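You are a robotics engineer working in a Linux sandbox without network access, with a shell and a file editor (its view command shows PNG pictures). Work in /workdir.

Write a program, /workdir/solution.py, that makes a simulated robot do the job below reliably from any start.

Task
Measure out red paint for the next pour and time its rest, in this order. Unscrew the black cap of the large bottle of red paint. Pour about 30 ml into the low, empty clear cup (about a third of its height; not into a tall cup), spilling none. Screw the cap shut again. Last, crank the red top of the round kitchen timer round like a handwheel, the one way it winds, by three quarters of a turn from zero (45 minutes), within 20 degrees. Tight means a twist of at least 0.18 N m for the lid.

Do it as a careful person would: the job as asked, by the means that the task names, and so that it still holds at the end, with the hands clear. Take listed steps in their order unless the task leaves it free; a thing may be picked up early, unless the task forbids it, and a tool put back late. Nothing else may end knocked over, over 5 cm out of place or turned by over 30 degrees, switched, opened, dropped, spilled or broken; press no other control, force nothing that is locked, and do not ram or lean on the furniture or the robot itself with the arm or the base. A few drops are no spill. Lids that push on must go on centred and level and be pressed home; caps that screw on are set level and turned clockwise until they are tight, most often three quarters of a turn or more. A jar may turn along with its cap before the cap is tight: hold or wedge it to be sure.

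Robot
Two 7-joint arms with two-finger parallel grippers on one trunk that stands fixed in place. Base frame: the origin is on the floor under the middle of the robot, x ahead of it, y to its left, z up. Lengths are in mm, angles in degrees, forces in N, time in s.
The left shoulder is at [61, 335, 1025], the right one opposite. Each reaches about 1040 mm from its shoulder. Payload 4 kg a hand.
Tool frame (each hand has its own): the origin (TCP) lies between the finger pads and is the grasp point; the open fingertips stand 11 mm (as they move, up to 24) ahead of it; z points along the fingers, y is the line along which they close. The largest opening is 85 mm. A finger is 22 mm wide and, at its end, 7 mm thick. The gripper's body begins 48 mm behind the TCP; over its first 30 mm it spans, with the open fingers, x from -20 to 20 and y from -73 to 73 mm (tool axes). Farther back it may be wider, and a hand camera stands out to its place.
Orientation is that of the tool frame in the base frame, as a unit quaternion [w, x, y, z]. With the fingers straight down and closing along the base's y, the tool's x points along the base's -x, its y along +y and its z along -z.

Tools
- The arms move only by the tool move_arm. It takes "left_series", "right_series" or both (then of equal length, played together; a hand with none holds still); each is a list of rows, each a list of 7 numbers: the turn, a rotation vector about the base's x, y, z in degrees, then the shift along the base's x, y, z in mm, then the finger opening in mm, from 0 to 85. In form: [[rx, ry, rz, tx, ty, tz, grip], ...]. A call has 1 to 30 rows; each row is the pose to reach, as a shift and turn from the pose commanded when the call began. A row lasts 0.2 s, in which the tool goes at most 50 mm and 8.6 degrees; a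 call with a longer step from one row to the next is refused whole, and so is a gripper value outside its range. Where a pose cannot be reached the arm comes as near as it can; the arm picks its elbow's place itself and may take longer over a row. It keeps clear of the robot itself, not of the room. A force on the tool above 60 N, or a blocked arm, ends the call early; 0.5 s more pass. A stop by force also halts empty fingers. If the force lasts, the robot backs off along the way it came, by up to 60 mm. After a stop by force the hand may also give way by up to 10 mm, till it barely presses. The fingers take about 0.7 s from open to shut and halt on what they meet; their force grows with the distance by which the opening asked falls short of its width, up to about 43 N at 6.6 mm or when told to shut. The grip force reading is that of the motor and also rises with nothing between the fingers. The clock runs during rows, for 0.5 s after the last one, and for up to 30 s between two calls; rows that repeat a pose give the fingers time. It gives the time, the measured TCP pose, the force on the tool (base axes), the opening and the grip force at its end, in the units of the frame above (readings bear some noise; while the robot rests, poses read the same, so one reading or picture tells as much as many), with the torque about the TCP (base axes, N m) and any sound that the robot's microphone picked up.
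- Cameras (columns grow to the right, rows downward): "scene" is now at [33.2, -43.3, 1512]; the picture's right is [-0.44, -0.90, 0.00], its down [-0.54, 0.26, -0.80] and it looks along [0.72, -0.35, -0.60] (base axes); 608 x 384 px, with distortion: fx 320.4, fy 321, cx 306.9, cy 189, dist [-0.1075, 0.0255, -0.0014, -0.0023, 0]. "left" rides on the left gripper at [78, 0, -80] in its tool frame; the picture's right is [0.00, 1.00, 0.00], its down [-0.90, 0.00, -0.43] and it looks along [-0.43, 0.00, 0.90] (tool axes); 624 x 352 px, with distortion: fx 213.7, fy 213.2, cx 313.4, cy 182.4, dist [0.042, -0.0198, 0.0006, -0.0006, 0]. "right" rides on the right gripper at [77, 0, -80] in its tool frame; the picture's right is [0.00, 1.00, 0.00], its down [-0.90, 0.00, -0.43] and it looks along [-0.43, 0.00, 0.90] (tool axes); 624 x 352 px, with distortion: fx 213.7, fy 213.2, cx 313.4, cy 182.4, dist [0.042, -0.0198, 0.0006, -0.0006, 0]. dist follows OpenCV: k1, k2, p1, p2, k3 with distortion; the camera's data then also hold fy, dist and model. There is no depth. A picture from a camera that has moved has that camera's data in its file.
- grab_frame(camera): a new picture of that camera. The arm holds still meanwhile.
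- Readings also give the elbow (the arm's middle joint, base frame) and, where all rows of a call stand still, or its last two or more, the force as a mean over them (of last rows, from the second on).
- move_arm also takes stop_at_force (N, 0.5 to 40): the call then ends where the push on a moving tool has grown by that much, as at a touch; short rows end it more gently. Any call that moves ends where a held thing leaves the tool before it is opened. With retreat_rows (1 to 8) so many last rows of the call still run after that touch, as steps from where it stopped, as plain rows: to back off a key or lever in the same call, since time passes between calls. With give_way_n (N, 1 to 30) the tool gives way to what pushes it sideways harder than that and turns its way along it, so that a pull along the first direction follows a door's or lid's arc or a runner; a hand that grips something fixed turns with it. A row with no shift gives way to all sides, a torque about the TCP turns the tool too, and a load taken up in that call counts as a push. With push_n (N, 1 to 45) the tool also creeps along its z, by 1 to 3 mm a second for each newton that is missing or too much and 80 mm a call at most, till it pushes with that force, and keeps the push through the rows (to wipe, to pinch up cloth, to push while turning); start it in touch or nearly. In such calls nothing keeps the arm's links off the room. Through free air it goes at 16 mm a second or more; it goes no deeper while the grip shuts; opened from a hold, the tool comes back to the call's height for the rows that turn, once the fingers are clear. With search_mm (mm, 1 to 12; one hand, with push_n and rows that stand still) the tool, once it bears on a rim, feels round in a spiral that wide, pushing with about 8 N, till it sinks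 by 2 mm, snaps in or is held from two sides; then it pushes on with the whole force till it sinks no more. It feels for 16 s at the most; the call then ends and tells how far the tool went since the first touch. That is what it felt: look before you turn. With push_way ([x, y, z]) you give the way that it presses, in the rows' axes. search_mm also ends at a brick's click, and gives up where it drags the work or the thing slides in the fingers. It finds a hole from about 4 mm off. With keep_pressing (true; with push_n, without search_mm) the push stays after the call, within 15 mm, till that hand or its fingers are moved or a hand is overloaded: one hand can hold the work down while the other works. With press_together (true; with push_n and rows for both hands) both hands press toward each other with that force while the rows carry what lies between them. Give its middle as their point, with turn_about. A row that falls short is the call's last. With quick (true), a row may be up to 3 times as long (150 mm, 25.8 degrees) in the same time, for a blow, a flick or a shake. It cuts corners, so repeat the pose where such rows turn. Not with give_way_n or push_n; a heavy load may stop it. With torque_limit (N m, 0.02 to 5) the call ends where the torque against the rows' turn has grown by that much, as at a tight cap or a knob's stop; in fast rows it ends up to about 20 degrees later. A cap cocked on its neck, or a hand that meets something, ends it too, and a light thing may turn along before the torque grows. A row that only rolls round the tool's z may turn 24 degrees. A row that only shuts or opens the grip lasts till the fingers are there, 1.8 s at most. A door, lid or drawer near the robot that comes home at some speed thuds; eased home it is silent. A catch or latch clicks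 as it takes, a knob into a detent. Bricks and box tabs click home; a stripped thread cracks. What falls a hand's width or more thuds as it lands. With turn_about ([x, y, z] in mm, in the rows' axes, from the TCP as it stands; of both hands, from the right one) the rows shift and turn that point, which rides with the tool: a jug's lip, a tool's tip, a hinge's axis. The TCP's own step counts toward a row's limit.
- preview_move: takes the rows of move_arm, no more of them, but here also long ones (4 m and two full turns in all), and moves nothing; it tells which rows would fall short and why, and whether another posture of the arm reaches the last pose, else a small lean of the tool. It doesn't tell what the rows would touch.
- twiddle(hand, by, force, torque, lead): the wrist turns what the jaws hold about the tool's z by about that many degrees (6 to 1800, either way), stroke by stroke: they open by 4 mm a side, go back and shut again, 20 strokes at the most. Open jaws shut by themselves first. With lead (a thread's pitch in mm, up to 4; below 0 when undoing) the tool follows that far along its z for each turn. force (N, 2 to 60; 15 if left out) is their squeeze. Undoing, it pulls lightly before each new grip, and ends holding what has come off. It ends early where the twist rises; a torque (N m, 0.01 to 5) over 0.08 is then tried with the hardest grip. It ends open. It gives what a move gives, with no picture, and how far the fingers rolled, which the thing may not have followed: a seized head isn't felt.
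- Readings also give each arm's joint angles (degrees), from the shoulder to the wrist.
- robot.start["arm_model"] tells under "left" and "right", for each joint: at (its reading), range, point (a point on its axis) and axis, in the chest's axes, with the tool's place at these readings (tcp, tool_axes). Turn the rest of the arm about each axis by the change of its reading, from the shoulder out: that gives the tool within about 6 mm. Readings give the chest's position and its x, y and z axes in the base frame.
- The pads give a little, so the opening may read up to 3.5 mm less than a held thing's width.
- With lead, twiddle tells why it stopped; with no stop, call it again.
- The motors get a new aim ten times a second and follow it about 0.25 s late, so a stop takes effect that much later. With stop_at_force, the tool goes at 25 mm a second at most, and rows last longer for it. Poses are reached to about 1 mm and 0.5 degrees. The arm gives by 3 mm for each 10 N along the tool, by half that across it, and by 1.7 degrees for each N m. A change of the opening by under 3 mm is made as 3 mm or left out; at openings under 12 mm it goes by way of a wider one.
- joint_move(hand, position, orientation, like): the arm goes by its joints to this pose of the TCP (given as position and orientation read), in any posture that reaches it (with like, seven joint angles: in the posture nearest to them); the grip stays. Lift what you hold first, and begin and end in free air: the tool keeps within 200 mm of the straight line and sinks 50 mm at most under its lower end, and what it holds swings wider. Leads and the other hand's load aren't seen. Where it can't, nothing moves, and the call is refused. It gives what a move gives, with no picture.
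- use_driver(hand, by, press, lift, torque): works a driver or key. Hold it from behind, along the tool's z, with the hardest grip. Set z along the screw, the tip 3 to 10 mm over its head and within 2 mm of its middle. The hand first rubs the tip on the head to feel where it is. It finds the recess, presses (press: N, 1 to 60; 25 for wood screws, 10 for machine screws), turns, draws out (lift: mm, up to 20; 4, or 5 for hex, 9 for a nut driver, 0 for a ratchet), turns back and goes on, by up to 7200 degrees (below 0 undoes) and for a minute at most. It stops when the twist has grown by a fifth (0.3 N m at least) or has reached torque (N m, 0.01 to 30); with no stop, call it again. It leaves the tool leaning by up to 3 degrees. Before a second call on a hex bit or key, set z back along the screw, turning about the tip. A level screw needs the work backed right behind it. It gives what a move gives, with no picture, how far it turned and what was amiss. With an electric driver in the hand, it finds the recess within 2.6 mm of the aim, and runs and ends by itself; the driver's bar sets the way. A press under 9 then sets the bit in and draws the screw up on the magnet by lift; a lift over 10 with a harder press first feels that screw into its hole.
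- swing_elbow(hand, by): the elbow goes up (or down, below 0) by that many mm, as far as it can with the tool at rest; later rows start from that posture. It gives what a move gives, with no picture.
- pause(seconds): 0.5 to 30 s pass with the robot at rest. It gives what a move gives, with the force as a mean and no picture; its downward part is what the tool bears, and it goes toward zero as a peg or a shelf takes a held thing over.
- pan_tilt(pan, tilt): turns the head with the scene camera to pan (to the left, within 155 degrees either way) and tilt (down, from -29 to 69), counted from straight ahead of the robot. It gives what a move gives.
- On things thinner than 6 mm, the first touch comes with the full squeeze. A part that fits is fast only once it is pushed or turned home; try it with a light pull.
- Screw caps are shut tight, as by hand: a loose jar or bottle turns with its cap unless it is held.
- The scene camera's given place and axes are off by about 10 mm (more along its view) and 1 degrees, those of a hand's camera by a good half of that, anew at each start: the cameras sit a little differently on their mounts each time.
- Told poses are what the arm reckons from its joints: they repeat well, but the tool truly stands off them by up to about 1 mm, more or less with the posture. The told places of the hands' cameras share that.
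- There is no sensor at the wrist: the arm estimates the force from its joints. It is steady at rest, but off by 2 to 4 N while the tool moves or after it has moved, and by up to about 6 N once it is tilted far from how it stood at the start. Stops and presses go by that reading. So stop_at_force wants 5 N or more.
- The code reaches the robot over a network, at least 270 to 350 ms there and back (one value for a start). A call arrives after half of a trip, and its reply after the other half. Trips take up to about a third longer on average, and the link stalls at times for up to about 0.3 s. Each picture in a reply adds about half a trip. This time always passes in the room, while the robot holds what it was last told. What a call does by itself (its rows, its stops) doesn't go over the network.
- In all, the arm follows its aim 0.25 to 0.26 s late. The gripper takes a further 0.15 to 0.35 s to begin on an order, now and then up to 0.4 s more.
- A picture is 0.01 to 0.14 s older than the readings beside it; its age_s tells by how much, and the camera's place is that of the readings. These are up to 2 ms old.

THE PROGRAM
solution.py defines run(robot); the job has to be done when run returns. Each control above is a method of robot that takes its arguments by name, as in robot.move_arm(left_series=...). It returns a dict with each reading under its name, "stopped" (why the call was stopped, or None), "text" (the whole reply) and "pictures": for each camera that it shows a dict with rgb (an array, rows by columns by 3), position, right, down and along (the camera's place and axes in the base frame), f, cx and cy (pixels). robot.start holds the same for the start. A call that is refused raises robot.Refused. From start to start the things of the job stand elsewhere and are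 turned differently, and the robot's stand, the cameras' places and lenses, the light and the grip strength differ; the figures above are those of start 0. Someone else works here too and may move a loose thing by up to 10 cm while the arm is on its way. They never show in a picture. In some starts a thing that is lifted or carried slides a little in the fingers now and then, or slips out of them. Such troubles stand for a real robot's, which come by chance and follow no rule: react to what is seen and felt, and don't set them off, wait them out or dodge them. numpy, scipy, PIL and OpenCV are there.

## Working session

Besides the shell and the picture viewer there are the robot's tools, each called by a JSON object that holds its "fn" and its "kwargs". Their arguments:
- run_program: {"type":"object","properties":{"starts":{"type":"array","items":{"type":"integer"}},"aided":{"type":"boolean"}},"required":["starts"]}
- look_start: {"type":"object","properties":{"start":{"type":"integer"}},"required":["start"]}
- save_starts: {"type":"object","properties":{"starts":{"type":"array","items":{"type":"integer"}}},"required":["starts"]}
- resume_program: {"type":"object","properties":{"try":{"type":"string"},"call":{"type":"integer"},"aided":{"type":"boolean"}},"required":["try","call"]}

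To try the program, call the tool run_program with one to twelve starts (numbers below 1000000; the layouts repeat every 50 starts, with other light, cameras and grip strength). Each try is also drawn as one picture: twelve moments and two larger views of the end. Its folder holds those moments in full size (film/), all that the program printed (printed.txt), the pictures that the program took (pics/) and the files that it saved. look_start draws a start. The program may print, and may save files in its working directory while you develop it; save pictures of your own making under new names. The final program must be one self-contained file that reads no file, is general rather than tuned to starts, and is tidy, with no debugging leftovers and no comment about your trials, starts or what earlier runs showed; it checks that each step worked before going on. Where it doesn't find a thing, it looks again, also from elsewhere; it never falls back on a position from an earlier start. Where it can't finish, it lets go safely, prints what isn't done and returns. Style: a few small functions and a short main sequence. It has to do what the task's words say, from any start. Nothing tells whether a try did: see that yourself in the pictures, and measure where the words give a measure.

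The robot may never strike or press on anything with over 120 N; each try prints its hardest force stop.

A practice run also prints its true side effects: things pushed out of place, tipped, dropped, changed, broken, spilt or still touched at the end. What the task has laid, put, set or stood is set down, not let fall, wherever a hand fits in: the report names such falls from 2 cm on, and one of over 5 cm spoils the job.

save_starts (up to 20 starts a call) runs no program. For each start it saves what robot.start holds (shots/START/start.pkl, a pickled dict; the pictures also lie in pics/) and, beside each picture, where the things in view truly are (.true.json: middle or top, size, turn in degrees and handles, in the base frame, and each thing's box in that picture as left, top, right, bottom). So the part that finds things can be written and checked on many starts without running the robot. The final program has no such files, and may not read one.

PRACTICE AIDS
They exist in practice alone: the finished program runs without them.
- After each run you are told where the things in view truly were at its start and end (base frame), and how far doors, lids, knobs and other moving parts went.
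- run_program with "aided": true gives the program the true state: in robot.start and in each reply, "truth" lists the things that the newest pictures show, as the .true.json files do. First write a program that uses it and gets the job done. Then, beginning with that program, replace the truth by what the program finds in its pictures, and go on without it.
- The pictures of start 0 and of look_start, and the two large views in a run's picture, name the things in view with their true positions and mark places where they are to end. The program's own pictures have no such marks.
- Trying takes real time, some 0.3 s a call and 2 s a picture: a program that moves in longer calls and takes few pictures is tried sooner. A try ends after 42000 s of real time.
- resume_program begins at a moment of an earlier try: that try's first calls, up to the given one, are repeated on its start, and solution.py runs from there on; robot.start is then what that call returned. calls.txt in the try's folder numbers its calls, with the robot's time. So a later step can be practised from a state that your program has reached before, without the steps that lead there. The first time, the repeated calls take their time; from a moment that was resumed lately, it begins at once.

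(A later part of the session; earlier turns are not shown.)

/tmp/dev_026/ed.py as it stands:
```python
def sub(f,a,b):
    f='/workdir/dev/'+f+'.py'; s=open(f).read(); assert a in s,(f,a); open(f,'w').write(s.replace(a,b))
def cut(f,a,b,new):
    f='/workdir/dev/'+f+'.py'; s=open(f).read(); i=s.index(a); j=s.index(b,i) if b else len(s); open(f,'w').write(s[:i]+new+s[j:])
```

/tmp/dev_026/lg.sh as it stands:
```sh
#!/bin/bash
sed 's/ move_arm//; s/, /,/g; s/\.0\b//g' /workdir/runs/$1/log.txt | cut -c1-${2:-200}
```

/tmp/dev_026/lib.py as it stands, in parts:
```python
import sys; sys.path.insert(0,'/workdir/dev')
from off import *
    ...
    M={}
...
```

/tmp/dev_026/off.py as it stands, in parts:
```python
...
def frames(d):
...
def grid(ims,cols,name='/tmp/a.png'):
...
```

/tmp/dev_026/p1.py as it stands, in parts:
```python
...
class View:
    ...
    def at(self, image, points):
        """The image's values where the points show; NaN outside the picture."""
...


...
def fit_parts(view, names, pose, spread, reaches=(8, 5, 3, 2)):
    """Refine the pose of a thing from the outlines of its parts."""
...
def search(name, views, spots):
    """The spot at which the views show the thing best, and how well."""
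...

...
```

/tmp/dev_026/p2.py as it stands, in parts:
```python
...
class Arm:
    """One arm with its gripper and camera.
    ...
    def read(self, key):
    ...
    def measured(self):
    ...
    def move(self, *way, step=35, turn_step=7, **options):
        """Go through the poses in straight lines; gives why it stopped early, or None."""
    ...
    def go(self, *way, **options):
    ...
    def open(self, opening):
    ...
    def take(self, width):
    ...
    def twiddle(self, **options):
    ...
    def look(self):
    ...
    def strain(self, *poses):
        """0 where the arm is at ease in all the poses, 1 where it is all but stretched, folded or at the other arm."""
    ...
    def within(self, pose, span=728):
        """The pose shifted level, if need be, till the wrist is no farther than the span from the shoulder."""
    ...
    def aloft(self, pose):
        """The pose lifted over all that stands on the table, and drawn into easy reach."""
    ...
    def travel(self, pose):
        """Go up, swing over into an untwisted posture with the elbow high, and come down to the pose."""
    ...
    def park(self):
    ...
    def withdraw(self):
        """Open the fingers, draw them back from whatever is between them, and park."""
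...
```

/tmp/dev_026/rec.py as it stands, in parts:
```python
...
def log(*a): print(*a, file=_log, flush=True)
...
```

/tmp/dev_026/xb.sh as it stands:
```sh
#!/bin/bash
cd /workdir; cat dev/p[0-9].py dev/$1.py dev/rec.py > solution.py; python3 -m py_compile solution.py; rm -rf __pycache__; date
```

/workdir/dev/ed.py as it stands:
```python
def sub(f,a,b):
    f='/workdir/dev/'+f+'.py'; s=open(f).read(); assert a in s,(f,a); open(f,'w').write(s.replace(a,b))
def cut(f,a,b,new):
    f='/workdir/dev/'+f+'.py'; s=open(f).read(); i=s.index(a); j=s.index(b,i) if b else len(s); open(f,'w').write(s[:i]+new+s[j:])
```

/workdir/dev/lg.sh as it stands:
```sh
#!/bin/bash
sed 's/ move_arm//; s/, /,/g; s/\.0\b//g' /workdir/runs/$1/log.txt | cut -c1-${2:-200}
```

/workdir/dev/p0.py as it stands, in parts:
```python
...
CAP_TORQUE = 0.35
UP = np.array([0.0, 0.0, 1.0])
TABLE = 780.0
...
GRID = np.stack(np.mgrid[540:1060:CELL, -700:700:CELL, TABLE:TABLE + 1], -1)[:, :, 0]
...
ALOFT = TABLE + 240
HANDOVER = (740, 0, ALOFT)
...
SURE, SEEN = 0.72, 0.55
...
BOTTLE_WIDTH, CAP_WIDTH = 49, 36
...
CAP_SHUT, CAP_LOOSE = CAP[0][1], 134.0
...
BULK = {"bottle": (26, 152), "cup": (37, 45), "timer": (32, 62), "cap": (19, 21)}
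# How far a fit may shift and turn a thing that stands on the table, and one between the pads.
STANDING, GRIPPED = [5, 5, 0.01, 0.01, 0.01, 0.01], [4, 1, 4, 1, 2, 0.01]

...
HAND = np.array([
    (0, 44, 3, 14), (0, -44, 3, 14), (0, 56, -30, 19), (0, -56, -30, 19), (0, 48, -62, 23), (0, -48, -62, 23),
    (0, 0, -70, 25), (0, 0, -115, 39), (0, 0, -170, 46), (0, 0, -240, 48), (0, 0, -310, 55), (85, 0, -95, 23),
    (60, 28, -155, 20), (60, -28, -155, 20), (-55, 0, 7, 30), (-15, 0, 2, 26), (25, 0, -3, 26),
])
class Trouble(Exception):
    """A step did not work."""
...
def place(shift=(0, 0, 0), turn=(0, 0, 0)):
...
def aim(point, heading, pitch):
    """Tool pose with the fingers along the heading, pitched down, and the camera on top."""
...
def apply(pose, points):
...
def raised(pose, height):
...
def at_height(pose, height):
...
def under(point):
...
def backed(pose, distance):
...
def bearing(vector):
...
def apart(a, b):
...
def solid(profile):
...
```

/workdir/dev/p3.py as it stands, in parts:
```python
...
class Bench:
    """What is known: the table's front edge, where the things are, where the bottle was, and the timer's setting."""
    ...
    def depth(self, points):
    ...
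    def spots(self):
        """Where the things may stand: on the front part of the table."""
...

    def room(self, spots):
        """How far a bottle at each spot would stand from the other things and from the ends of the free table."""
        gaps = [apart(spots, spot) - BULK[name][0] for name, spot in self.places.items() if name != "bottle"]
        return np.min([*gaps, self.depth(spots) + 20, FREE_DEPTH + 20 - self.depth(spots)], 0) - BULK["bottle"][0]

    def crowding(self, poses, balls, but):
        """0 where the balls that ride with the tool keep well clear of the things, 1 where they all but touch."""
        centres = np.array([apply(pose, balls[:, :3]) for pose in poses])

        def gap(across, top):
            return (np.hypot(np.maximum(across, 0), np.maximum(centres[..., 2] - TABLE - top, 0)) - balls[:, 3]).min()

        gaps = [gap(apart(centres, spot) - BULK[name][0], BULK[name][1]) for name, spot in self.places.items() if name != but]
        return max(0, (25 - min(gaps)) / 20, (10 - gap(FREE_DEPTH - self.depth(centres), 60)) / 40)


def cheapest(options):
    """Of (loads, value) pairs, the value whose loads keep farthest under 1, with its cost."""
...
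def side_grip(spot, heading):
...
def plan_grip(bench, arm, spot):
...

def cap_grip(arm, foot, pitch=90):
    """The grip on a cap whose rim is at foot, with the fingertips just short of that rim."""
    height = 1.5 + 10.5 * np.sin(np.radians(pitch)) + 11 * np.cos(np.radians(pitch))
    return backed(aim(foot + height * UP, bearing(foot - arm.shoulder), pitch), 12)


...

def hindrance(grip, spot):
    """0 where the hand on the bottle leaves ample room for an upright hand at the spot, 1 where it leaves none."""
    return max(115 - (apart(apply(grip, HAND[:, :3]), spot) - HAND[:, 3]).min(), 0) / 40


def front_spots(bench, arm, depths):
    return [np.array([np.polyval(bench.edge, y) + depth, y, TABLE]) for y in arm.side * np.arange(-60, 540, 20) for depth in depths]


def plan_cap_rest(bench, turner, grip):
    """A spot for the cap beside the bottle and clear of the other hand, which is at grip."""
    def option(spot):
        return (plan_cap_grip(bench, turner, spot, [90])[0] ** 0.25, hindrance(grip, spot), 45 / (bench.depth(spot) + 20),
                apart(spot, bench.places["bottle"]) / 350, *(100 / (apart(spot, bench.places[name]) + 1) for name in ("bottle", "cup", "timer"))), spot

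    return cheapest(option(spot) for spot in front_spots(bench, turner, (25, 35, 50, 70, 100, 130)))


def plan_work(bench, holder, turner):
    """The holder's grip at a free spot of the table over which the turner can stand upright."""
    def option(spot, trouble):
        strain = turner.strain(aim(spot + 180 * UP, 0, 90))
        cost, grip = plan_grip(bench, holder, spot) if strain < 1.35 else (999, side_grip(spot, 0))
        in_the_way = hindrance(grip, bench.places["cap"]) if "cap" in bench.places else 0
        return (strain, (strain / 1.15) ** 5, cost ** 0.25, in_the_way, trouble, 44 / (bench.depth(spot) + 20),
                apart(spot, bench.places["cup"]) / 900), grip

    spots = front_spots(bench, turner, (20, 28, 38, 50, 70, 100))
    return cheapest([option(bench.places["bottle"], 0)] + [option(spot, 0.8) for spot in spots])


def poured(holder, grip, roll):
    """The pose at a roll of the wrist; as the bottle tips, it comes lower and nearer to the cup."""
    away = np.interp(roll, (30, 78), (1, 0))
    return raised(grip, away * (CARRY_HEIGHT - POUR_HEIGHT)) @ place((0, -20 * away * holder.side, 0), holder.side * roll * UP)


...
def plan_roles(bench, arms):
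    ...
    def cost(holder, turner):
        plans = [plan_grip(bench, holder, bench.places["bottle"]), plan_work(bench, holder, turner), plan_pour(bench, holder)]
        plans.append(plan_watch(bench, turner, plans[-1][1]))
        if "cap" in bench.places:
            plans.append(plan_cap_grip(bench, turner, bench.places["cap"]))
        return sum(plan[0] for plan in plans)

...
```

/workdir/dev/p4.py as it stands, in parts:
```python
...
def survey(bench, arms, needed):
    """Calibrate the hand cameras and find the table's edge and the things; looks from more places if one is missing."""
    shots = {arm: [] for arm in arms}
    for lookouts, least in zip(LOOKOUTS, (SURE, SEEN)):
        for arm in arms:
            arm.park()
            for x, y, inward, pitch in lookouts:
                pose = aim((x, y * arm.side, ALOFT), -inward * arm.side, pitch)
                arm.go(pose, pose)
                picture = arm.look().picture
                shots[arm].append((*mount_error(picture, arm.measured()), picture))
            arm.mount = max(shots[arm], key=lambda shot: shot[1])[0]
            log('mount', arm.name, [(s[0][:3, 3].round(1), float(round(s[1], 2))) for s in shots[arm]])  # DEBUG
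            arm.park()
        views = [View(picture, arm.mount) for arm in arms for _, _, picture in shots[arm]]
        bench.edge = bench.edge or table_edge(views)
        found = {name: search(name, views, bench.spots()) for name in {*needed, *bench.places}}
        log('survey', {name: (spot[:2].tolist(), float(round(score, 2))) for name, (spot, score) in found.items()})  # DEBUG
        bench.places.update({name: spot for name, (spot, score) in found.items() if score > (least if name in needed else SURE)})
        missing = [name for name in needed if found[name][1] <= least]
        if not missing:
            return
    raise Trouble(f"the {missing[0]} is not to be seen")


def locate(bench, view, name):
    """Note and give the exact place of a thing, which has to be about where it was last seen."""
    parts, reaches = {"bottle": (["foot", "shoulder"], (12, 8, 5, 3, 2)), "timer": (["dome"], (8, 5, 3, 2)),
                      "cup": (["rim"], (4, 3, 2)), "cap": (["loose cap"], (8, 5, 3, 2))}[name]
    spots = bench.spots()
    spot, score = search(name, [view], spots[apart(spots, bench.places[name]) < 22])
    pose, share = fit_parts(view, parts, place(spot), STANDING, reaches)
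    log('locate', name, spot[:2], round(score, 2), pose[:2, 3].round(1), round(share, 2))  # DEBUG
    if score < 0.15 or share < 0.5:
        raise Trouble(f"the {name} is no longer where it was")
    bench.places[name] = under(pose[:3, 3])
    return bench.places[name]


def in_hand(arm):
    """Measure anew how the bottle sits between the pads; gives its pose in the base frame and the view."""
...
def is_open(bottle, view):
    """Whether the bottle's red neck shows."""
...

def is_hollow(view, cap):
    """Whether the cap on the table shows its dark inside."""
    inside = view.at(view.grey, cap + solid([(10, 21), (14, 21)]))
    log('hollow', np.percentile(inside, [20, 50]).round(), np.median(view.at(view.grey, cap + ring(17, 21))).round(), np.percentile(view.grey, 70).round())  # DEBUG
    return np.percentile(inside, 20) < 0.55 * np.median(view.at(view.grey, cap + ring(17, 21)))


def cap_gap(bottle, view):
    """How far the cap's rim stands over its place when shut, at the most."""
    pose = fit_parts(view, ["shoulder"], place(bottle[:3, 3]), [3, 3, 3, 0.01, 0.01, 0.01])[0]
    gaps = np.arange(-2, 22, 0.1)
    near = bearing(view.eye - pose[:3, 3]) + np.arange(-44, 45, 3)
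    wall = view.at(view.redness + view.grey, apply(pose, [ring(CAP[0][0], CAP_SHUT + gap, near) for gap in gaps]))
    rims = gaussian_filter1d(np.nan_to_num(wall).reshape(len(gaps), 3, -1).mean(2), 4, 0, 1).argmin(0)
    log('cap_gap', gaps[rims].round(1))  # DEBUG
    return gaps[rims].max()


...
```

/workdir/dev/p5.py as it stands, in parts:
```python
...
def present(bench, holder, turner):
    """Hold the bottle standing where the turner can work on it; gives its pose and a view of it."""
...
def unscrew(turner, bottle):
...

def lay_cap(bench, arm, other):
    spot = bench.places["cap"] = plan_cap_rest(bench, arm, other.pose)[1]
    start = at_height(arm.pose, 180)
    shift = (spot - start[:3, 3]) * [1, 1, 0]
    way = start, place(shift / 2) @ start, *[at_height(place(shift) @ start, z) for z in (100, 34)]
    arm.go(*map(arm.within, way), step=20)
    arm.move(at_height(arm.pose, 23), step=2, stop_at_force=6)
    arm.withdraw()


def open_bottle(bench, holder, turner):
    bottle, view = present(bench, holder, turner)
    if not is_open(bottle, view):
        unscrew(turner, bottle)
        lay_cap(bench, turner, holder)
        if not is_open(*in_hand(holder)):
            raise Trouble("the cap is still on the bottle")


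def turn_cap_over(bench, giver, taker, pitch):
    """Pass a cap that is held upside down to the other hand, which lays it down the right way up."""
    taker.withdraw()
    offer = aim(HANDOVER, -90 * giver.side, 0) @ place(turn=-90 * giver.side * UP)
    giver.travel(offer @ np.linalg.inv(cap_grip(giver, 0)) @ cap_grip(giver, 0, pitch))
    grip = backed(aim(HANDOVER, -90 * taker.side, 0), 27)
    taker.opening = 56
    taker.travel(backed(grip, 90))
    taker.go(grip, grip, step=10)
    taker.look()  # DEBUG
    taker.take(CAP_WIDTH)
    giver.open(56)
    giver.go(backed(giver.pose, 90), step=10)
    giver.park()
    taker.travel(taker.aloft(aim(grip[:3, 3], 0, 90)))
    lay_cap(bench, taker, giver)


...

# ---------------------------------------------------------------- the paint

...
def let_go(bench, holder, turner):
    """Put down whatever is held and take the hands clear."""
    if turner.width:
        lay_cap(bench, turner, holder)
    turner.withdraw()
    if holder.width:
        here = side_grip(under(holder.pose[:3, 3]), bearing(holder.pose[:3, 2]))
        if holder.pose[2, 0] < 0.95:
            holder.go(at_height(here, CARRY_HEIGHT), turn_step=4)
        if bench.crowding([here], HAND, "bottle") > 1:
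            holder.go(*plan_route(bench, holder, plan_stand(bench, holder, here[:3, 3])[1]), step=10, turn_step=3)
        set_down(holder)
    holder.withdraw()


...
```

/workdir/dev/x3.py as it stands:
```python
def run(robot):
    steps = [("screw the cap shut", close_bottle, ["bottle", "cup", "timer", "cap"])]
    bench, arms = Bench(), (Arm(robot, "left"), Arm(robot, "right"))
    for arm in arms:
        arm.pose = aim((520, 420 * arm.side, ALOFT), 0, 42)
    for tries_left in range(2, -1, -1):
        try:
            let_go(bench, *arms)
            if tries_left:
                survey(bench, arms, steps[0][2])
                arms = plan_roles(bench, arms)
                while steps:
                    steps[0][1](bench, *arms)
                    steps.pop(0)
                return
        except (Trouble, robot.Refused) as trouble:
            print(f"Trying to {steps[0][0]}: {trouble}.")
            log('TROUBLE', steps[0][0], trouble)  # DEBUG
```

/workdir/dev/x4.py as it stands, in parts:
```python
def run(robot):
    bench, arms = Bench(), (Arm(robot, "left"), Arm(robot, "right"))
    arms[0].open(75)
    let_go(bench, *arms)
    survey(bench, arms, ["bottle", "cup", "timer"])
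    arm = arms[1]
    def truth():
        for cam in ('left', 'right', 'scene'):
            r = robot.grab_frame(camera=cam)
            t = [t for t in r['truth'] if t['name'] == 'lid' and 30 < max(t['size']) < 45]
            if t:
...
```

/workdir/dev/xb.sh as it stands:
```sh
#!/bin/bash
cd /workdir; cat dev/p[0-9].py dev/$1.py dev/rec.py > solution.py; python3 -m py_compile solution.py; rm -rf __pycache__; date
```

```bash
cd /workdir && cat > /tmp/e.py <<'E'
exec(open('/workdir/dev/ed.py').read())
cut('p4','def is_hollow','def cap_gap','''def is_hollow(view, cap):
    """Whether the cap on the table shows its dark inside."""
    log('hollow', np.percentile(view.at(view.grey, cap + solid([(10, 21), (14, 21)])), [20, 50]).round(), np.percentile(view.grey, 70).round())  # DEBUG
    return np.percentile(view.at(view.grey, cap + solid([(10, 21), (14, 21)])), 20) < 0.1 * np.percentile(view.grey, 70)


def cap_on_edge(bench, view):
    """The pose of the cap if it stands on edge like a wheel, else None."""
    spot = search("cap", [view], bench.near("cap"))[0]
    guesses = [place(spot + 18 * UP, turn * UP) @ place((-10.4, 0, 0), (0, 90, 0)) for turn in range(0, 180, 30)]
    fits = [fit_parts(view, ["loose cap"], guess, ON_EDGE, (16, 12, 8, 5, 3, 2)) for guess in guesses]
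    pose, share = max(fits, key=lambda fit: fit[1])
    log('on_edge', round(share, 2))  # DEBUG
    return pose if share > max(fit_parts(view, ["loose cap"], place(spot), STANDING)[1], 0.5) else None


''')
sub('p4','''    spots = bench.spots()
    spot, score = search(name, [view], spots[apart(spots, bench.places[name]) < 22])
''','''    spot, score = search(name, [view], bench.near(name))
''')
sub('p3','''    def room(self''','''    def near(self, name):
        return GRID[apart(GRID, self.places[name]) < 22]

    def room(self''')
sub('p0','''# How far a fit may shift and turn a thing that stands on the table, and one between the pads.
STANDING, GRIPPED = [5, 5, 0.01, 0.01, 0.01, 0.01], [4, 1, 4, 1, 2, 0.01]''','''# How far a fit may shift and turn a thing that stands on the table, one on edge, and one between the pads.
STANDING, ON_EDGE, GRIPPED = [5, 5, 0.01, 0.01, 0.01, 0.01], [0.01, 8, 8, 15, 0.01, 0.01], [4, 1, 4, 1, 2, 0.01]''')
cut('p3','def cap_grip','def hindrance','''def cap_grip(arm, foot, pitch=90, turn=0):
    """The grip on a cap whose rim is at foot, with the fingertips just short of that rim."""
    height = 1.5 + 10.5 * np.sin(np.radians(pitch)) + 11 * np.cos(np.radians(pitch))
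    return backed(aim(foot + height * UP, bearing(foot - arm.shoulder) + turn, pitch), 12)


def plan_cap_grip(bench, arm, spot, pitches=(90, 75, 60, 45), turns=range(-80, 81, 20)):
    """The pitch, as steep as may be, and the turn with which the arm reaches a cap on the table."""
    def option(pitch, turn):
        grip = cap_grip(arm, spot, pitch, turn)
        return ((pitch < 90) * (250 - pitch) / 160, abs(turn) / 100, arm.strain(grip, raised(grip, 60)),
                bench.crowding([grip], HAND[:-3], "cap")), (pitch, turn)

    return cheapest(option(pitch, turn) for pitch in pitches for turn in turns)


''')
sub('p3','plan_cap_grip(bench, turner, spot, [90])','plan_cap_grip(bench, turner, spot, [90], [0])')
cut('p5','def lay_cap','def open_bottle','''def lay_cap(bench, arm, other):
    spot = bench.places["cap"] = plan_cap_rest(bench, arm, other.pose)[1]
    over = place(spot - under(arm.pose[:3, 3])) @ arm.pose
    way = at_height(arm.pose, 180), *[at_height(over, z) for z in (180, 100, 34)]
    arm.go(*map(arm.within, way), step=25)
    arm.move(at_height(arm.pose, 23), step=2, stop_at_force=6)
    arm.withdraw()


''')
cut('p5','def turn_cap_over','# ---------------------------------------------------------------- the paint','''def topple_cap(bench, arm, wheel):
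    """Push a cap that stands on edge over with the shut fingertips, the way that has more room."""
    top = apply(wheel, 10.4 * UP) + 15 * UP
    way = max(wheel[:3, 2], -wheel[:3, 2], key=lambda way: bench.room(top + 40 * way))
    start, end = (place(top + d * way - apply(arm.pose, (-11, 0, 24))) @ arm.pose for d in (-38, 30))
    arm.opening = 0
    arm.go(raised(start, 20), start, end, raised(end, 20), step=10)


def turn_cap_over(bench, giver, taker, pitch):
    """Pass a cap that is held upside down to the other hand, which lays it down the right way up."""
    taker.withdraw()
    offer = aim(HANDOVER, -90 * giver.side, 0) @ place(turn=-90 * giver.side * UP)
    giver.travel(offer @ np.linalg.inv(cap_grip(giver, 0)) @ cap_grip(giver, 0, pitch))
    grip = backed(aim(HANDOVER, -90 * taker.side, 0), 27)
    taker.opening = 56
    taker.travel(backed(grip, 90))
    taker.go(grip, grip, step=10)
    taker.take(CAP_WIDTH)
    giver.open(56)
    giver.go(backed(giver.pose, 90), step=10)
    giver.park()
    for pitch in (25, 90):
        taker.travel(taker.aloft(aim((740, 150 * taker.side, ALOFT), -15 * taker.side, pitch)))
    lay_cap(bench, taker, giver)


def pick_cap(bench, holder, turner):
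    """Take the cap from the table, righting it first if it has fallen; gives the pitch of the grip."""
    pitch, turn = plan_cap_grip(bench, turner, bench.places["cap"])[1]
    turner.opening = 60
    turner.travel(raised(cap_grip(turner, bench.places["cap"], pitch, turn), 60))
    view = turner.look()
    wheel = cap_on_edge(bench, view)
    if wheel is not None:
        topple_cap(bench, turner, wheel)
        raise Trouble("the cap stood on edge")
    grip = cap_grip(turner, locate(bench, view, "cap"), pitch, turn)
    turner.opening = 50
    turner.go(raised(grip, 50), grip, grip, step=10)
    turner.take(CAP_WIDTH)
    turner.go(raised(grip, 40), step=6)
    if is_hollow(view, bench.places["cap"]):
        turn_cap_over(bench, turner, holder, pitch)
        raise Trouble("the cap lay upside down")
    return pitch


def seat_cap(turner, seat):
    """Bring the held cap over the neck and lower it, feeling round if it catches on the rim."""
    over = raised(seat, 24)
    up = [turner.within(raised(turner.pose, share * (over[2, 3] - turner.pose[2, 3]))) for share in (0.5, 1)]
    turner.go(*up, over, over, step=25)
    turner.move(raised(seat, -5), step=3, stop_at_force=6)
    log('seat', round(turner.pose[2, 3] - seat[2, 3], 1))  # DEBUG
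    if turner.pose[2, 3] > seat[2, 3] + 5:
        turner.move(turner.pose, turner.pose, push_n=8, search_mm=5, push_way=[0, 0, -1])
        log('seat', round(turner.pose[2, 3] - seat[2, 3], 1))  # DEBUG
    if turner.pose[2, 3] > seat[2, 3] + 5:
        raise Trouble("the cap does not go over the neck")
    turner.open(50)
    turner.pose = turner.measured()


def close_bottle(bench, holder, turner):
    bottle, view = present(bench, holder, turner)
    neck = apply(bottle, CAP_LOOSE * UP)
    upright = cap_grip(turner, neck)
    if is_open(bottle, view):
        seat_cap(turner, cap_grip(turner, neck, pick_cap(bench, holder, turner)))
    else:
        unscrew(turner, bottle)
        seat_cap(turner, raised(turner.pose, upright[2, 3] - turner.pose[2, 3]))
    turner.go(upright, upright, step=5)
    tight = any("torque" in turner.twiddle(by=540, force=30, torque=CAP_TORQUE, lead=3) for _ in range(2))
    turner.withdraw()
    if not tight or cap_gap(*in_hand(holder)) > 1.6:
        raise Trouble("the cap is not tight")
    bench.places.pop("cap", None)


''')
E
python3 /tmp/e.py; sed -i 's/range(2, -1, -1)/range(3, -1, -1)/' dev/x3.py; dev/xb.sh x3
```

```text
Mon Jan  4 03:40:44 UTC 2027
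```

{"fn": "resume_program", "kwargs": {"try": "032_start23", "call": 133, "aided": true}}

```text
start 23: the program ran to its end; ended at 697 s after 143 calls; force stops 0; side effects: stock crimson is still touched; picture: runs/033_start23/film.png
truly, at the start (base frame, mm): large paint bottle middle [711.0, -19.0, 854.0], turned 101.0 degrees; clean paint cup middle [916.0, -9.0, 802.0], turned -16.0 degrees; dial middle [778.0, -370.0, 828.0], turned to 0.0 degrees (shut 0.0, open 355.0); lid middle [711.0, -19.0, 921.0], turned 101.0 degrees; kitchen timer middle [778.0, -370.0, 797.0], turned -162.0 degrees
truly, at the end (base frame, mm): large paint bottle middle [698.0, -259.0, 854.0], turned 92.0 degrees; clean paint cup middle [916.0, -9.0, 802.0], turned -16.0 degrees; dial middle [778.0, -370.0, 828.0], turned to 0.0 degrees (shut 0.0, open 355.0); lid middle [698.0, -259.0, 921.0], turned -149.0 degrees; kitchen timer middle [778.0, -370.0, 797.0], turned -162.0 degrees; silicone spatula middle [1065.0, -452.0, 834.0], turned 59.0 degrees; paint cup middle [1044.0, -486.0, 802.0], turned -97.0 degrees
truly, parts that move: dial turns from 0 (shut) to 355 (open) degrees: 0 at the start, 0 to 0 on the way, 0 at the end
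Trying to screw the cap shut: the left hand lost what it held.
Trying to screw the cap shut: the cap lay upside down.
```

```bash
cd /workdir && python3 dev/sum.py runs/033*; dev/lg.sh 033_start23 200 | grep -E -A1 "topple|hollow|on_edge|turn_cap_over>travel joint" | grep -v "^--" | cut -c1-190 | head -70
```

```text
== runs/033_start23
 survey [[(ti 0.95) (ca 1.0) (bo 0.98) (cu 0.86)] [(ti 0.97) (bo 0.98) (ca 1.0) (cu 0.83)] [(ti 0.97) (bo 0.99) (ca 0.98) (cu 0.93)]]
 locate bot:0.71/0.9 bot:0.76/0.85 cap:0.97/0.78 bot:0.7/0.9 bot:0.7/0.86 cap:0.9/0.66 bot:0.68/0.9 bot:0.74/0.85 cap:0.94/0.99
 slid 0.78:-0.5 0.77:-0.7 0.76:0.2 0.8:0.4
 dose  | [] seat ['-2.5'] gap ['[0. -0.2 -0.1]']
  REFUSED joint_move it found no way there; nothing moved
  #45 >pick_cap>turn_cap_over>travel  heard: thud / st (left hand): the held thing left the tool; the commanded pose is now the measured one
  TROUBLE screw the cap shut the left hand lost what it held
  REFUSED joint_move it found no way there; nothing moved
  TROUBLE screw the cap shut the cap lay upside down
  #132 close_bottle>seat_cap  st in row 10 (right hand): the force on the tool changed by as much as was asked; the commanded pose now lies
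  #135 close_bottle><genexpr>>twiddle  rolled: 270.0 / strokes: 4 / st: torque asked for
 wound 
on_edge 0.47
locate cap [ 660.  -562.5] 0.97 [ 657.8 -558.9] 0.78
hollow [4. 7.] 159
#26 t=381.7 close_bottle>pick_cap>turn_cap_over>withdraw>open left p=[698.1,-259.3,852.5] F=[-5.3,-4,-1.7] T=[-0.32,-0.22,0.73] gap=74.4 J=[38,72,-9,77,2,-52,8] 
#35 t=410 close_bottle>pick_cap>turn_cap_over>travel joint_move left p=[740.1,117.3,1019.5] F=[-3.6,-1.2,-2.5] T=[-0.5,0.02,0.29] gap=56.4 J=[0,74,26,43,71,-107,-67] 
#36 t=411.1 close_bottle>pick_cap>turn_cap_over>travel left p=[740.2,117.2,1019.9] F=[-3.5,-1.3,-2.3] T=[-0.49,0.02,0.26] gap=56.4 J=[0,74,26,43,71,-107,-67] 
#45 t=431.4 close_bottle>pick_cap>turn_cap_over>travel joint_move left p=[757.4,16.2,1042.1] F=[-4.4,-1.7,-0.8] T=[-0.34,0.06,0.18] gap=0 J=[8,70,24,47,68,-96,-67] heard: thud / stopped (lef
#45   truth lid [745,4,792] y-62 t175 
on_edge 0.46
locate cap [747.5   2.5] 0.9 [747.1   4.2] 0.66
hollow [ 7. 42.] 175
#75 t=502.1 close_bottle>pick_cap>turn_cap_over>withdraw>open left p=[698.7,-259,851.7] F=[-5,-3.4,-2.9] T=[-0.56,-0.33,0.51] gap=74.4 J=[37,72,-9,77,2,-52,8] 
#84 t=530.8 close_bottle>pick_cap>turn_cap_over>travel joint_move left p=[739.6,116.4,1020] F=[-3.4,-0.8,-0.6] T=[-0.25,0.2,0.08] gap=56.4 J=[0,73,26,43,70,-108,-67] 
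#84   truth lid [739,13,1019] y0 t90 
#94 t=557.3 close_bottle>pick_cap>turn_cap_over>travel joint_move left p=[739.7,149.9,1020.1] F=[-2.7,-3.1,-2.2] T=[-0.02,-0.51,0.32] gap=35.6 J=[6,32,-12,107,-10,-24,15] 
#94   truth lid [753,146,1013] y162 t65 
#97 t=566.4 close_bottle>pick_cap>turn_cap_over>travel joint_move left p=[658.4,171.9,1019.9] F=[1,0.9,0.1] T=[-0.19,0.26,-0.06] gap=35.6 J=[20,46,17,41,-12,93,6] 
#97   truth lid [658,172,1005] y164 t0 
on_edge 0.34
locate cap [725. 100.] 0.94 [723.5 101.6] 0.99
hollow [32. 48.] 183
#131 t=645.6 close_bottle>seat_cap right p=[693.4,-259.3,964.5] F=[2.3,2.5,-0.3] T=[-0.56,0.41,-0.01] gap=35.6 J=[24,31,27,90,-29,34,24] 
```

```bash
cd /workdir && grep "^survey" runs/033_start23/log.txt | cut -c1-220; dev/lg.sh 033_start23 170 | grep -E "lid \[" | head -4 | cut -c1-200;  dev/lg.sh 033_start23 190 | grep -B2 -A5 -m1 REFUSED;  dev/lg.sh 033_start23 190 | grep -E "^#(4[0-6]|8[0-3]) t"
```

```text
survey {'timer': ([780.0, -372.5], 0.9599999785423279), 'cap': ([660.0, -560.0], 1.0), 'bottle': ([702.5, -265.0], 0.9800000190734863), 'cup': ([920.0, -10.0], 0.8600000143051147)}
survey {'timer': ([785.0, -372.5], 0.9700000286102295), 'bottle': ([702.5, -265.0], 0.9800000190734863), 'cap': ([750.0, 5.0], 1.0), 'cup': ([920.0, -10.0], 0.8399999737739563)}
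survey {'timer': ([782.5, -370.0], 0.9700000286102295), 'bottle': ([702.5, -265.0], 0.9900000095367432), 'cap': ([730.0, 100.0], 0.9800000190734863), 'cup': ([920.0, -10.0], 0.9399999976158142)}
#1   truth large p [698,-260,854] y90 t0 ; clean p [916,-9,802] y-16 t0 ; dial [778,-370,828] y t 0; lid [657,-558,790] y-82 t180 ; kitchen [778,-370,797] y-162 t0 
in_hand neck 1 0.78 mid [ 697.9 -259.   854.1] cap [ 698.  -259.2  921.1] lean [ 0.1 -0.2] slid [-0.5 -0.1 -0.5]
#24   truth lid [657,-558,791] y-81 t180 
#25   truth lid [657,-559,831] y-81 t180 
#31 t=395.2 close_bottle>pick_cap>turn_cap_over>travel right p=[640.2,-552.9,1020.2] F=[2,0.5,-1.2] T=[-0.21,0.2,0.2] gap=36 J=[-17,47,13,40,-10,94,5] 
#31   truth lid [640,-553,1006] y-82 t180 
REFUSED joint_move it found no way there; nothing moved
#32 t=400 close_bottle>pick_cap>turn_cap_over>travel right p=[739.9,-0.1,1020.3] F=[-4.3,-0.5,0.7] T=[0.15,0.79,-0.66] gap=36 J=[-7,74,-29,44,-65,77,24] 
#32   truth lid [740,13,1019] y0 t90 
#33 t=401.1 close_bottle>pick_cap>turn_cap_over>travel right p=[739.6,-0.6,1020.5] F=[-4,-0.8,1] T=[0.15,0.74,-0.72] gap=36 J=[-7,74,-29,44,-65,77,24] 
#33   truth lid [739,12,1019] y0 t90 
#34 t=402.7 close_bottle>pick_cap>turn_cap_over>travel left p=[535.9,425.8,1019.4] F=[-1.9,-2.7,-0.5] T=[-0.17,-0.26,0.13] gap=56.4 J=[-80,15,-68,127,-9,1,28] 
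#40 t=420.2 close_bottle>pick_cap>turn_cap_over right p=[740.2,-90.4,1020.1] F=[-1.3,0.5,0.7] T=[0.07,0.8,-0.3] gap=56 J=[-14,74,-26,43,-64,85,23] 
#41 t=421.9 close_bottle>pick_cap>turn_cap_over>park>travel right p=[740,-90.1,1019.8] F=[-1.2,0.2,0.8] T=[0.14,0.72,-0.27] gap=84.8 J=[-14,74,-26,43,-64,85,23] 
#42 t=427.1 close_bottle>pick_cap>turn_cap_over>park>travel joint_move right p=[535.2,-425.9,1019.5] F=[3.3,3,1.4] T=[-0.39,0.63,-0.43] gap=84.8 J=[-80,15,-68,128,-20,0,38] 
#43 t=428.2 close_bottle>pick_cap>turn_cap_over>park>travel right p=[520.2,-420.2,1020.7] F=[1.6,3,1.7] T=[-0.38,0.44,-0.43] gap=84.8 J=[-88,14,-76,130,-20,0,38] 
#44 t=429.3 close_bottle>pick_cap>turn_cap_over>travel left p=[739.4,27.3,1020.1] F=[-2.2,-2.2,-1.5] T=[-0.43,0.13,-0.1] gap=35.6 J=[7,72,24,46,70,-100,-66] 
#45 t=431.4 close_bottle>pick_cap>turn_cap_over>travel joint_move left p=[757.4,16.2,1042.1] F=[-4.4,-1.7,-0.8] T=[-0.34,0.06,0.18] gap=0 J=[8,70,24,47,68,-96,-67] heard: thud / stopped (lef
#46 t=434.4 close_bottle>pick_cap>turn_cap_over>travel left p=[739.8,150.1,1019.3] F=[-3.9,-3.3,-1.6] T=[0.01,-0.6,0.38] gap=0 J=[44,36,43,109,34,-31,-49] 
#80 t=515.9 close_bottle>pick_cap>turn_cap_over>travel right p=[692.2,-23.6,1019.6] F=[0.3,1.9,0.1] T=[-0.32,0.19,-0.08] gap=36 J=[32,47,17,42,-14,77,6] 
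#81 t=520 close_bottle>pick_cap>turn_cap_over>travel right p=[736.9,-2.8,1020.3] F=[-2.1,0.9,1.5] T=[-0.06,0.77,-0.47] gap=36 J=[-10,64,-26,72,-85,62,45] 
#82 t=521 close_bottle>pick_cap>turn_cap_over>travel right p=[736.7,-2.6,1019.9] F=[-1.9,1.3,1.1] T=[0.03,0.86,-0.31] gap=36 J=[-10,64,-26,72,-85,62,45] 
#83 t=522.6 close_bottle>pick_cap>turn_cap_over>travel left p=[535.7,425.6,1019.7] F=[-2,-3.6,-1.1] T=[0.19,-0.33,0.41] gap=56.4 J=[-80,14,-68,128,-11,0,29] 
```

```bash
cd /workdir && cat > /tmp/e.py <<'E'
exec(open('/workdir/dev/ed.py').read())
cut('p5','def turn_cap_over','def pick_cap','''def turn_cap_over(bench, giver, taker, pitch):
    """Pass a cap that is held upside down to the other hand, which lays it down the right way up."""
    offer = aim(HANDOVER, -90 * giver.side, 0) @ place(turn=-90 * giver.side * UP)
    grip = backed(aim(HANDOVER, -90 * taker.side, 0), 27)
    upright = taker.aloft(backed(grip, 180) @ place(turn=(0, -90, 0)))
    taker.withdraw()
    taker.opening = 56
    taker.travel(upright)
    giver.go(giver.aloft(giver.pose), offer @ np.linalg.inv(cap_grip(giver, 0)) @ cap_grip(giver, 0, pitch))
    taker.go(backed(grip, 70), grip, grip, step=10)
    taker.take(CAP_WIDTH)
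    giver.open(56)
    taker.go(backed(grip, 70), upright, step=15)
    giver.park()
    lay_cap(bench, taker, giver)


''')
a=open('/workdir/dev/x4.py').read(); a=a[:a.index("    truth()\n    c, t")]+"    truth()\n"
b=open('/workdir/dev/x3.py').read().replace('def run(robot):\n','').replace('    bench, arms = Bench(), (Arm(robot, "left"), Arm(robot, "right"))\n','')
open('/workdir/dev/x5.py','w').write(a+b)
E
python3 /tmp/e.py; python3 - <<'E'
exec(open('/workdir/dev/lib.py').read())
print((aim((0,0,0),-90,0)@place(turn=(0,-90,0)))[:3,:3].T)
E
dev/xb.sh x5
```

```text
[[ 0. -1.  0.]
 [-1. -0.  0.]
 [-0. -0. -1.]]
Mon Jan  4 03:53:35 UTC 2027
```

{"fn": "resume_program", "kwargs": {"try": "026_start23", "call": 66, "aided": true}}

```text
start 23: the program ran to its end; ended at 447 s after 107 calls; force stops 0; side effects: stock crimson is still touched; picture: runs/034_start23/film.png
truly, at the start (base frame, mm): large paint bottle middle [711.0, -19.0, 854.0], turned 101.0 degrees; clean paint cup middle [916.0, -9.0, 802.0], turned -16.0 degrees; dial middle [778.0, -370.0, 828.0], turned to 0.0 degrees (shut 0.0, open 355.0); lid middle [711.0, -19.0, 921.0], turned 101.0 degrees; kitchen timer middle [778.0, -370.0, 797.0], turned -162.0 degrees
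truly, at the end (base frame, mm): large paint bottle middle [699.0, -260.0, 854.0], turned 92.0 degrees; clean paint cup middle [916.0, -9.0, 802.0], turned -16.0 degrees; dial middle [778.0, -370.0, 828.0], turned to 0.0 degrees (shut 0.0, open 355.0); lid middle [699.0, -260.0, 921.0], turned 47.0 degrees; kitchen timer middle [778.0, -370.0, 797.0], turned -162.0 degrees; silicone spatula middle [1065.0, -452.0, 834.0], turned 59.0 degrees; paint cup middle [1044.0, -486.0, 802.0], turned -97.0 degrees
truly, parts that move: dial turns from 0 (shut) to 355 (open) degrees: 0 at the start, 0 to 0 on the way, 0 at the end
Trying to screw the cap shut: the cap stood on edge.
```

```bash
cd /workdir && python3 dev/sum.py runs/034*; dev/lg.sh 034_start23 200 | grep -E -A1 "^CAP|topple|hollow|on_edge|turn_cap_over (left|right)" | grep -v "^--" | cut -c1-190 | head -70
```

```text
== runs/034_start23
 survey [[(ti 0.97) (bo 0.97) (cu 0.85)] [(ca 1.0) (ti 0.94) (bo 0.98) (cu 1.0)] [(ca 1.0) (ti 0.94) (bo 0.94) (cu 0.99)]]
 locate bot:0.75/0.9 bot:0.74/0.85 bot:0.69/0.89 bot:0.74/0.85 cap:0.98/0.99
 slid 0.77:0.2 0.77:0.1 0.76:0.2
 dose  | [] seat ['-5.0'] gap ['[0.2 0. 0.1]']
  #29 move_arm  st in row 14 (right hand): the force on the tool changed by as much as was asked; the commanded pose now lies
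  TROUBLE screw the cap shut the cap stood on edge
  REFUSED joint_move it found no way there; nothing moved
  #100 close_bottle><genexpr>>twiddle  rolled: 260.0 / strokes: 4 / st: torque asked for
 wound 
CAP {'name': 'lid','centre': [690,-499,790],'size': [36,36,21],'yaw': 70,'tilt': 0,'foot_top_z': [780,801]}
#19 t=220.7 travel right p=[535.9,-426.1,1019.7] F=[2.4,3.6,0.9] T=[-0.54,0.42,-0.57] gap=60.4 J=[-80,15,-68,127,-10,1,29] 
hollow [36. 43.] 167
False 0
CAP {'name': 'lid','centre': [702,-511,798],'size': [36,36,21],'yaw': -20,'tilt': 90,'foot_top_z': [778,818]}
#36 t=261.9 survey left p=[519.7,130.6,1019.7] F=[-1.3,-2.8,-0.9] T=[0.03,-0.16,0.54] gap=85.2 J=[17,6,-10,127,-80,-6,76] 
on_edge 0.99
#58 t=311.3 close_bottle>pick_cap>topple_cap right p=[724,-486.6,857.8] F=[-0.4,0.5,0.1] T=[-0.05,-0.02,0.15] gap=0 J=[-10,62,13,38,-12,80,2] 
#58   truth lid [721,-464,790] y-39 t0 
on_edge 0.5
locate cap [ 722.5 -465. ] 0.98 [ 722.1 -463.5] 0.99
hollow [57. 66.] 144
#96 t=398.8 close_bottle>seat_cap right p=[698.9,-259.2,963.2] F=[0.9,-2.1,1.5] T=[0.3,0.06,0.15] gap=35.6 J=[10,51,12,42,-10,88,5] 
```

```bash
cd /workdir && cat > /tmp/e.py <<'E'
exec(open('/workdir/dev/ed.py').read())
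cut('p3','def plan_cap_rest','def poured','''def plan_cap_rest(bench, turner, grip):
    """A spot for the cap beside the bottle and clear of the other hand, which is at grip."""
    bottle = bench.places["bottle"]

    def option(spot):
        return (plan_cap_grip(bench, turner, spot, [90], [0])[0] ** 0.25, hindrance(grip, spot), 45 / (bench.depth(spot) + 20),
                bench.cramped(spot), bench.cramped(np.linspace(bottle, spot)).max(), apart(spot, bottle) / 350,
                *(100 / (apart(spot, bench.places[name]) + 1) for name in ("bottle", "cup", "timer"))), spot

    return cheapest(option(spot) for spot in front_spots(bench, turner))


def plan_work(bench, holder, turner):
    """The holder's grip at a free spot of the table over which the turner can stand upright."""
    def option(spot, trouble):
        strain = turner.strain(aim(spot + 180 * UP, 0, 90))
        cost, grip = plan_grip(bench, holder, spot) if strain < 1.35 else (999, side_grip(spot, 0))
        in_the_way = hindrance(grip, bench.places["cap"]) if "cap" in bench.places else 0
        return (strain, (strain / 1.15) ** 5, cost ** 0.25, in_the_way, trouble, 44 / (bench.depth(spot) + 20),
                bench.cramped(spot), apart(spot, bench.places["cup"]) / 900), grip

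    return cheapest([option(bench.places["bottle"], 0)] + [option(spot, 0.85) for spot in front_spots(bench, turner)])


''')
cut('p3','def front_spots','def plan_cap_rest','''def front_spots(bench, arm):
    return [np.array([np.polyval(bench.edge, y) + depth, y, TABLE])
            for y in arm.side * np.arange(-60, 540, 20) for depth in (20, 28, 38, 50, 70, 90, 110, 135)]


''')
sub('p3','    def crowding(','''    def cramped(self, spots):
        return np.maximum(1 - self.room(spots) / 250, 0)

    def crowding(''')
sub('p3','''            plans.append(plan_cap_grip(bench, turner, bench.places["cap"]))''','''            plans += plan_cap_grip(bench, turner, bench.places["cap"]), plan_grip(bench, holder, bench.home)''')
cut('p4','        bench.places.update','def locate','''        bench.places.update({name: spot for name, (spot, score) in found.items() if score > least})
        if all(score > least for _, score in found.values()):
            break
    for name in needed:
        if found[name][1] <= SEEN:
            raise Trouble(f"the {name} is not to be seen")


''')
cut('p5','    if turner.width:\n        lay_cap','        here =','''    for arm, other in ((turner, holder), (holder, turner)):
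        if arm.width == CAP_WIDTH:
            lay_cap(bench, arm, other)
    turner.withdraw()
    if holder.width:
''')
E
python3 /tmp/e.py; cat dev/mc.py; timeout 550 python3 dev/mc.py 60 | tail -40
```

```text
import sys,time; sys.path.insert(0,'dev')
from off import *
exec(''.join(open(f'dev/p{i}.py').read() for i in range(4)))
from multiprocessing import Pool
class Rb: start=pickle.load(open('shots/0/start.pkl','rb'))
A=(Arm(Rb,'left'),Arm(Rb,'right'))
L=pickle.load(open('dev/lay.pkl','rb'))
def rm(b,H,s,g):
    H.pose=s; r=plan_route(b,H,g); p=[x[:3,3] for x in r]
    w=between(r[0],r[1],15,4)+between(r[1],r[2],15,4)
    return int(b.room(np.r_[np.linspace(p[0],p[1],50),np.linspace(p[1],p[2],50)]).min()),H.strain(*w)
def make(s):
    e,P=L[s%30]
    if s<30: return e,dict(P)
    rng=np.random.default_rng(s); e2=(rng.uniform(-.12,.12),rng.uniform(590,692))
    T=place((e2[1],0,0),-np.degrees(np.arctan(e2[0]))*UP)@np.linalg.inv(place((e[1],0,0),-np.degrees(np.arctan(e[0]))*UP))
    P={k:apply(T,v)+[0,0,0] for k,v in P.items()}
    dy=-(e2[0]-e[0])*640
    P={k:v+[e2[0]*dy,dy,0] for k,v in P.items()}
    return e2,P
def one(s):
    e,P=make(s)
    b=Bench(); b.edge=e; b.places=dict(P)
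    H,K=plan_roles(b,A); gap=lambda poses,balls,but:25-20*b.crowding(poses,balls,but)
    g=plan_grip(b,H,P['bottle'])[1]; G={'grip':gap([g,backed(g,40),backed(g,75)],HAND,'bottle')}; S={'grip':H.strain(g,backed(g,75))}
    w=plan_work(b,H,K)[1]; G['r1'],S['r1']=rm(b,H,g,w); b.places['bottle']=under(w[:3,3]); G['work']=gap([w],HAND,'bottle'); S['turn']=K.strain(aim(under(w[:3,3])+180*UP,0,90))
    c=plan_cap_rest(b,K,w)[1]; b.places['cap']=c; G['cap']=gap([cap_grip(K,c)],HAND[:-3],'cap'); S['cap']=K.strain(raised(cap_grip(K,c),30)); G['hind']=(1-hindrance(w,c))*40+10
    p=plan_pour(b,H)[1]; p0=poured(H,p,0); G['r2'],S['r2']=rm(b,H,w,p0); G['pour']=gap([poured(H,p,r) for r in range(0,100,10)],HAND,'bottle')
    wa=plan_watch(b,K,p)[1]; S['watch']=K.strain(wa); G['watch']=gap([wa],HAND[:-3],'bottle')
    b.places=dict(P); a,f,st=plan_strokes(b,A)[1]; way=[on_dial(P['timer'],f-t) for t in np.linspace(0,st,9)]+[before_dial(P['timer'],f),before_dial(P['timer'],f-st)]
    S['dial']=a.strain(*way); G['dial']=gap(way,HAND[:-3],'timer')
    bad={k:round(float(v)) for k,v in G.items() if v<8}|{k+'S':round(float(v),2) for k,v in S.items() if v>1.03}
    if bad: return f"{s} ({s%30}) edge {e[0]:.2f} {e[1]:.0f} {H.name[0]} work {w[:2,3].round()} d{b.depth(w[:3,3]):.0f} cap {c[:2].round()} d{b.depth(c):.0f} {bad}"
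if __name__=='__main__':
    for l in Pool(2).imap(one,range(int(sys.argv[1]))):
        if l: print(l,flush=True)
3 (3) edge 0.05 662 l work [ 698. -260.] d50 cap [ 683. -520.] d50 {'grip': 7}
18 (18) edge -0.08 632 r work [675. 293.] d68 cap [701. 480.] d110 {'r2': -6}
20 (20) edge 0.12 648 l work [ 706. -260.] d90 cap [690. -60.] d50 {'r2': -1}
34 (4) edge -0.12 679 l work [ 736. -240.] d28 cap [ 762. -380.] d38 {'turnS': 1.03}
37 (7) edge 0.05 657 l work [ 715. -260.] d70 cap [ 775. -360.] d135 {'capS': 1.03}
48 (18) edge -0.03 651 r work [712. 253.] d68 cap [729. 420.] d90 {'r2': -4}
```

```bash
cd /workdir && sed -i 's/    for tries_left in range(3/    bench.home = np.array([720, 0, TABLE])\n    for tries_left in range(3/' dev/x3.py && dev/xb.sh x3
```

```text
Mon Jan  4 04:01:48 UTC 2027
```

{"fn": "resume_program", "kwargs": {"try": "026_start28", "call": 58, "aided": true}}

```text
start 28: the program ran to its end; ended at 378 s after 102 calls; force stops 0; side effects: none; picture: runs/035_start28/film.png
truly, at the start (base frame, mm): large paint bottle middle [756.0, 263.0, 854.0], turned 33.0 degrees; clean paint cup middle [673.0, -19.0, 802.0], turned -167.0 degrees; dial middle [720.0, -463.0, 828.0], turned to 0.0 degrees (shut 0.0, open 355.0); lid middle [756.0, 263.0, 921.0], turned 33.0 degrees
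truly, at the end (base frame, mm): large paint bottle middle [688.0, -241.0, 854.0], turned 14.0 degrees; clean paint cup middle [673.0, -19.0, 802.0], turned -167.0 degrees; dial middle [720.0, -463.0, 828.0], turned to 0.0 degrees (shut 0.0, open 355.0); lid middle [682.0, -429.0, 790.0], turned 89.0 degrees; kitchen timer middle [720.0, -463.0, 797.0], turned -74.0 degrees
truly, parts that move: dial turns from 0 (shut) to 355 (open) degrees: 0 at the start, 0 to 0 on the way, 0 at the end
Trying to screw the cap shut: the cap is no longer where it was.
Trying to screw the cap shut: the cap is no longer where it was.
Trying to screw the cap shut: the cap is no longer where it was.
```

```bash
cd /workdir && python3 dev/sum.py runs/035*; dev/lg.sh 035_start28 200 | grep -E -A1 "^CAP|topple|hollow|on_edge|turn_cap_over(>lay_cap)? (left|right)|pick_cap (left|right)" | grep -v "^--" | cut -c1-190 | head -70
```

```text
== runs/035_start28
 survey [[(cu 1.0) (ti 1.0) (ca 0.81) (bo 1.0)] [(ca 0.83) (bo 1.0) (ti 1.0) (cu 1.0)] [(ca 0.83) (bo 1.0) (ti 1.0) (cu 0.97)]]
 locate bot:0.79/0.9 bot:0.86/0.89 cap:0.55/0.16 bot:0.8/0.91 bot:0.89/0.84 cap:0.37/0.17 bot:0.83/0.89 bot:0.87/0.89 cap:0.4/0.2
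 slid 0.82:0.6 0.82:1.3 0.83:0.6
 dose  | [] seat [] gap []
  TROUBLE screw the cap shut the cap is no longer where it was
  TROUBLE screw the cap shut the cap is no longer where it was
  TROUBLE screw the cap shut the cap is no longer where it was
 wound 
on_edge 0.2
locate cap [ 672.5 -415. ] 0.55 [ 674.1 -419. ] 0.16
on_edge 0.21
locate cap [ 672.5 -417.5] 0.37 [ 673.6 -418.4] 0.17
on_edge 0.24
locate cap [ 672.5 -417.5] 0.4 [ 673.3 -417.9] 0.2
```

```bash
cd /workdir && cat > /tmp/v.py <<'E'
exec(open('/workdir/dev/lib.py').read())
F=frames('runs/035_start28'); 
grid([f['pic']['rgb'] for f in F if 'pick_cap' in f['who'] and 'look' in f['who']][:2],2)
E
python3 /tmp/v.py; dev/lg.sh 035_start28 200 | grep -m3 "pick_cap>travel"
```

```text
#19 t=198.7 close_bottle>pick_cap>travel right p=[536.1,-425.9,1019.7] F=[-0.8,-0.7,-0.2] T=[-0.01,0.34,0.07] gap=60.4 J=[-79,14,-67,127,-8,1,27] 
#20 t=204.3 close_bottle>pick_cap>travel joint_move right p=[672.7,-427.6,1019.6] F=[0.4,0.1,1.1] T=[-0.15,0.13,-0.08] gap=60.4 J=[-5,47,13,41,-10,93,-35] 
#21 t=206.2 close_bottle>pick_cap>travel right p=[687.2,-430.1,863.7] F=[-0.1,0.6,0.4] T=[-0.3,-0.07,-0.06] gap=60.4 J=[-4,54,14,56,-12,72,-33] 
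```

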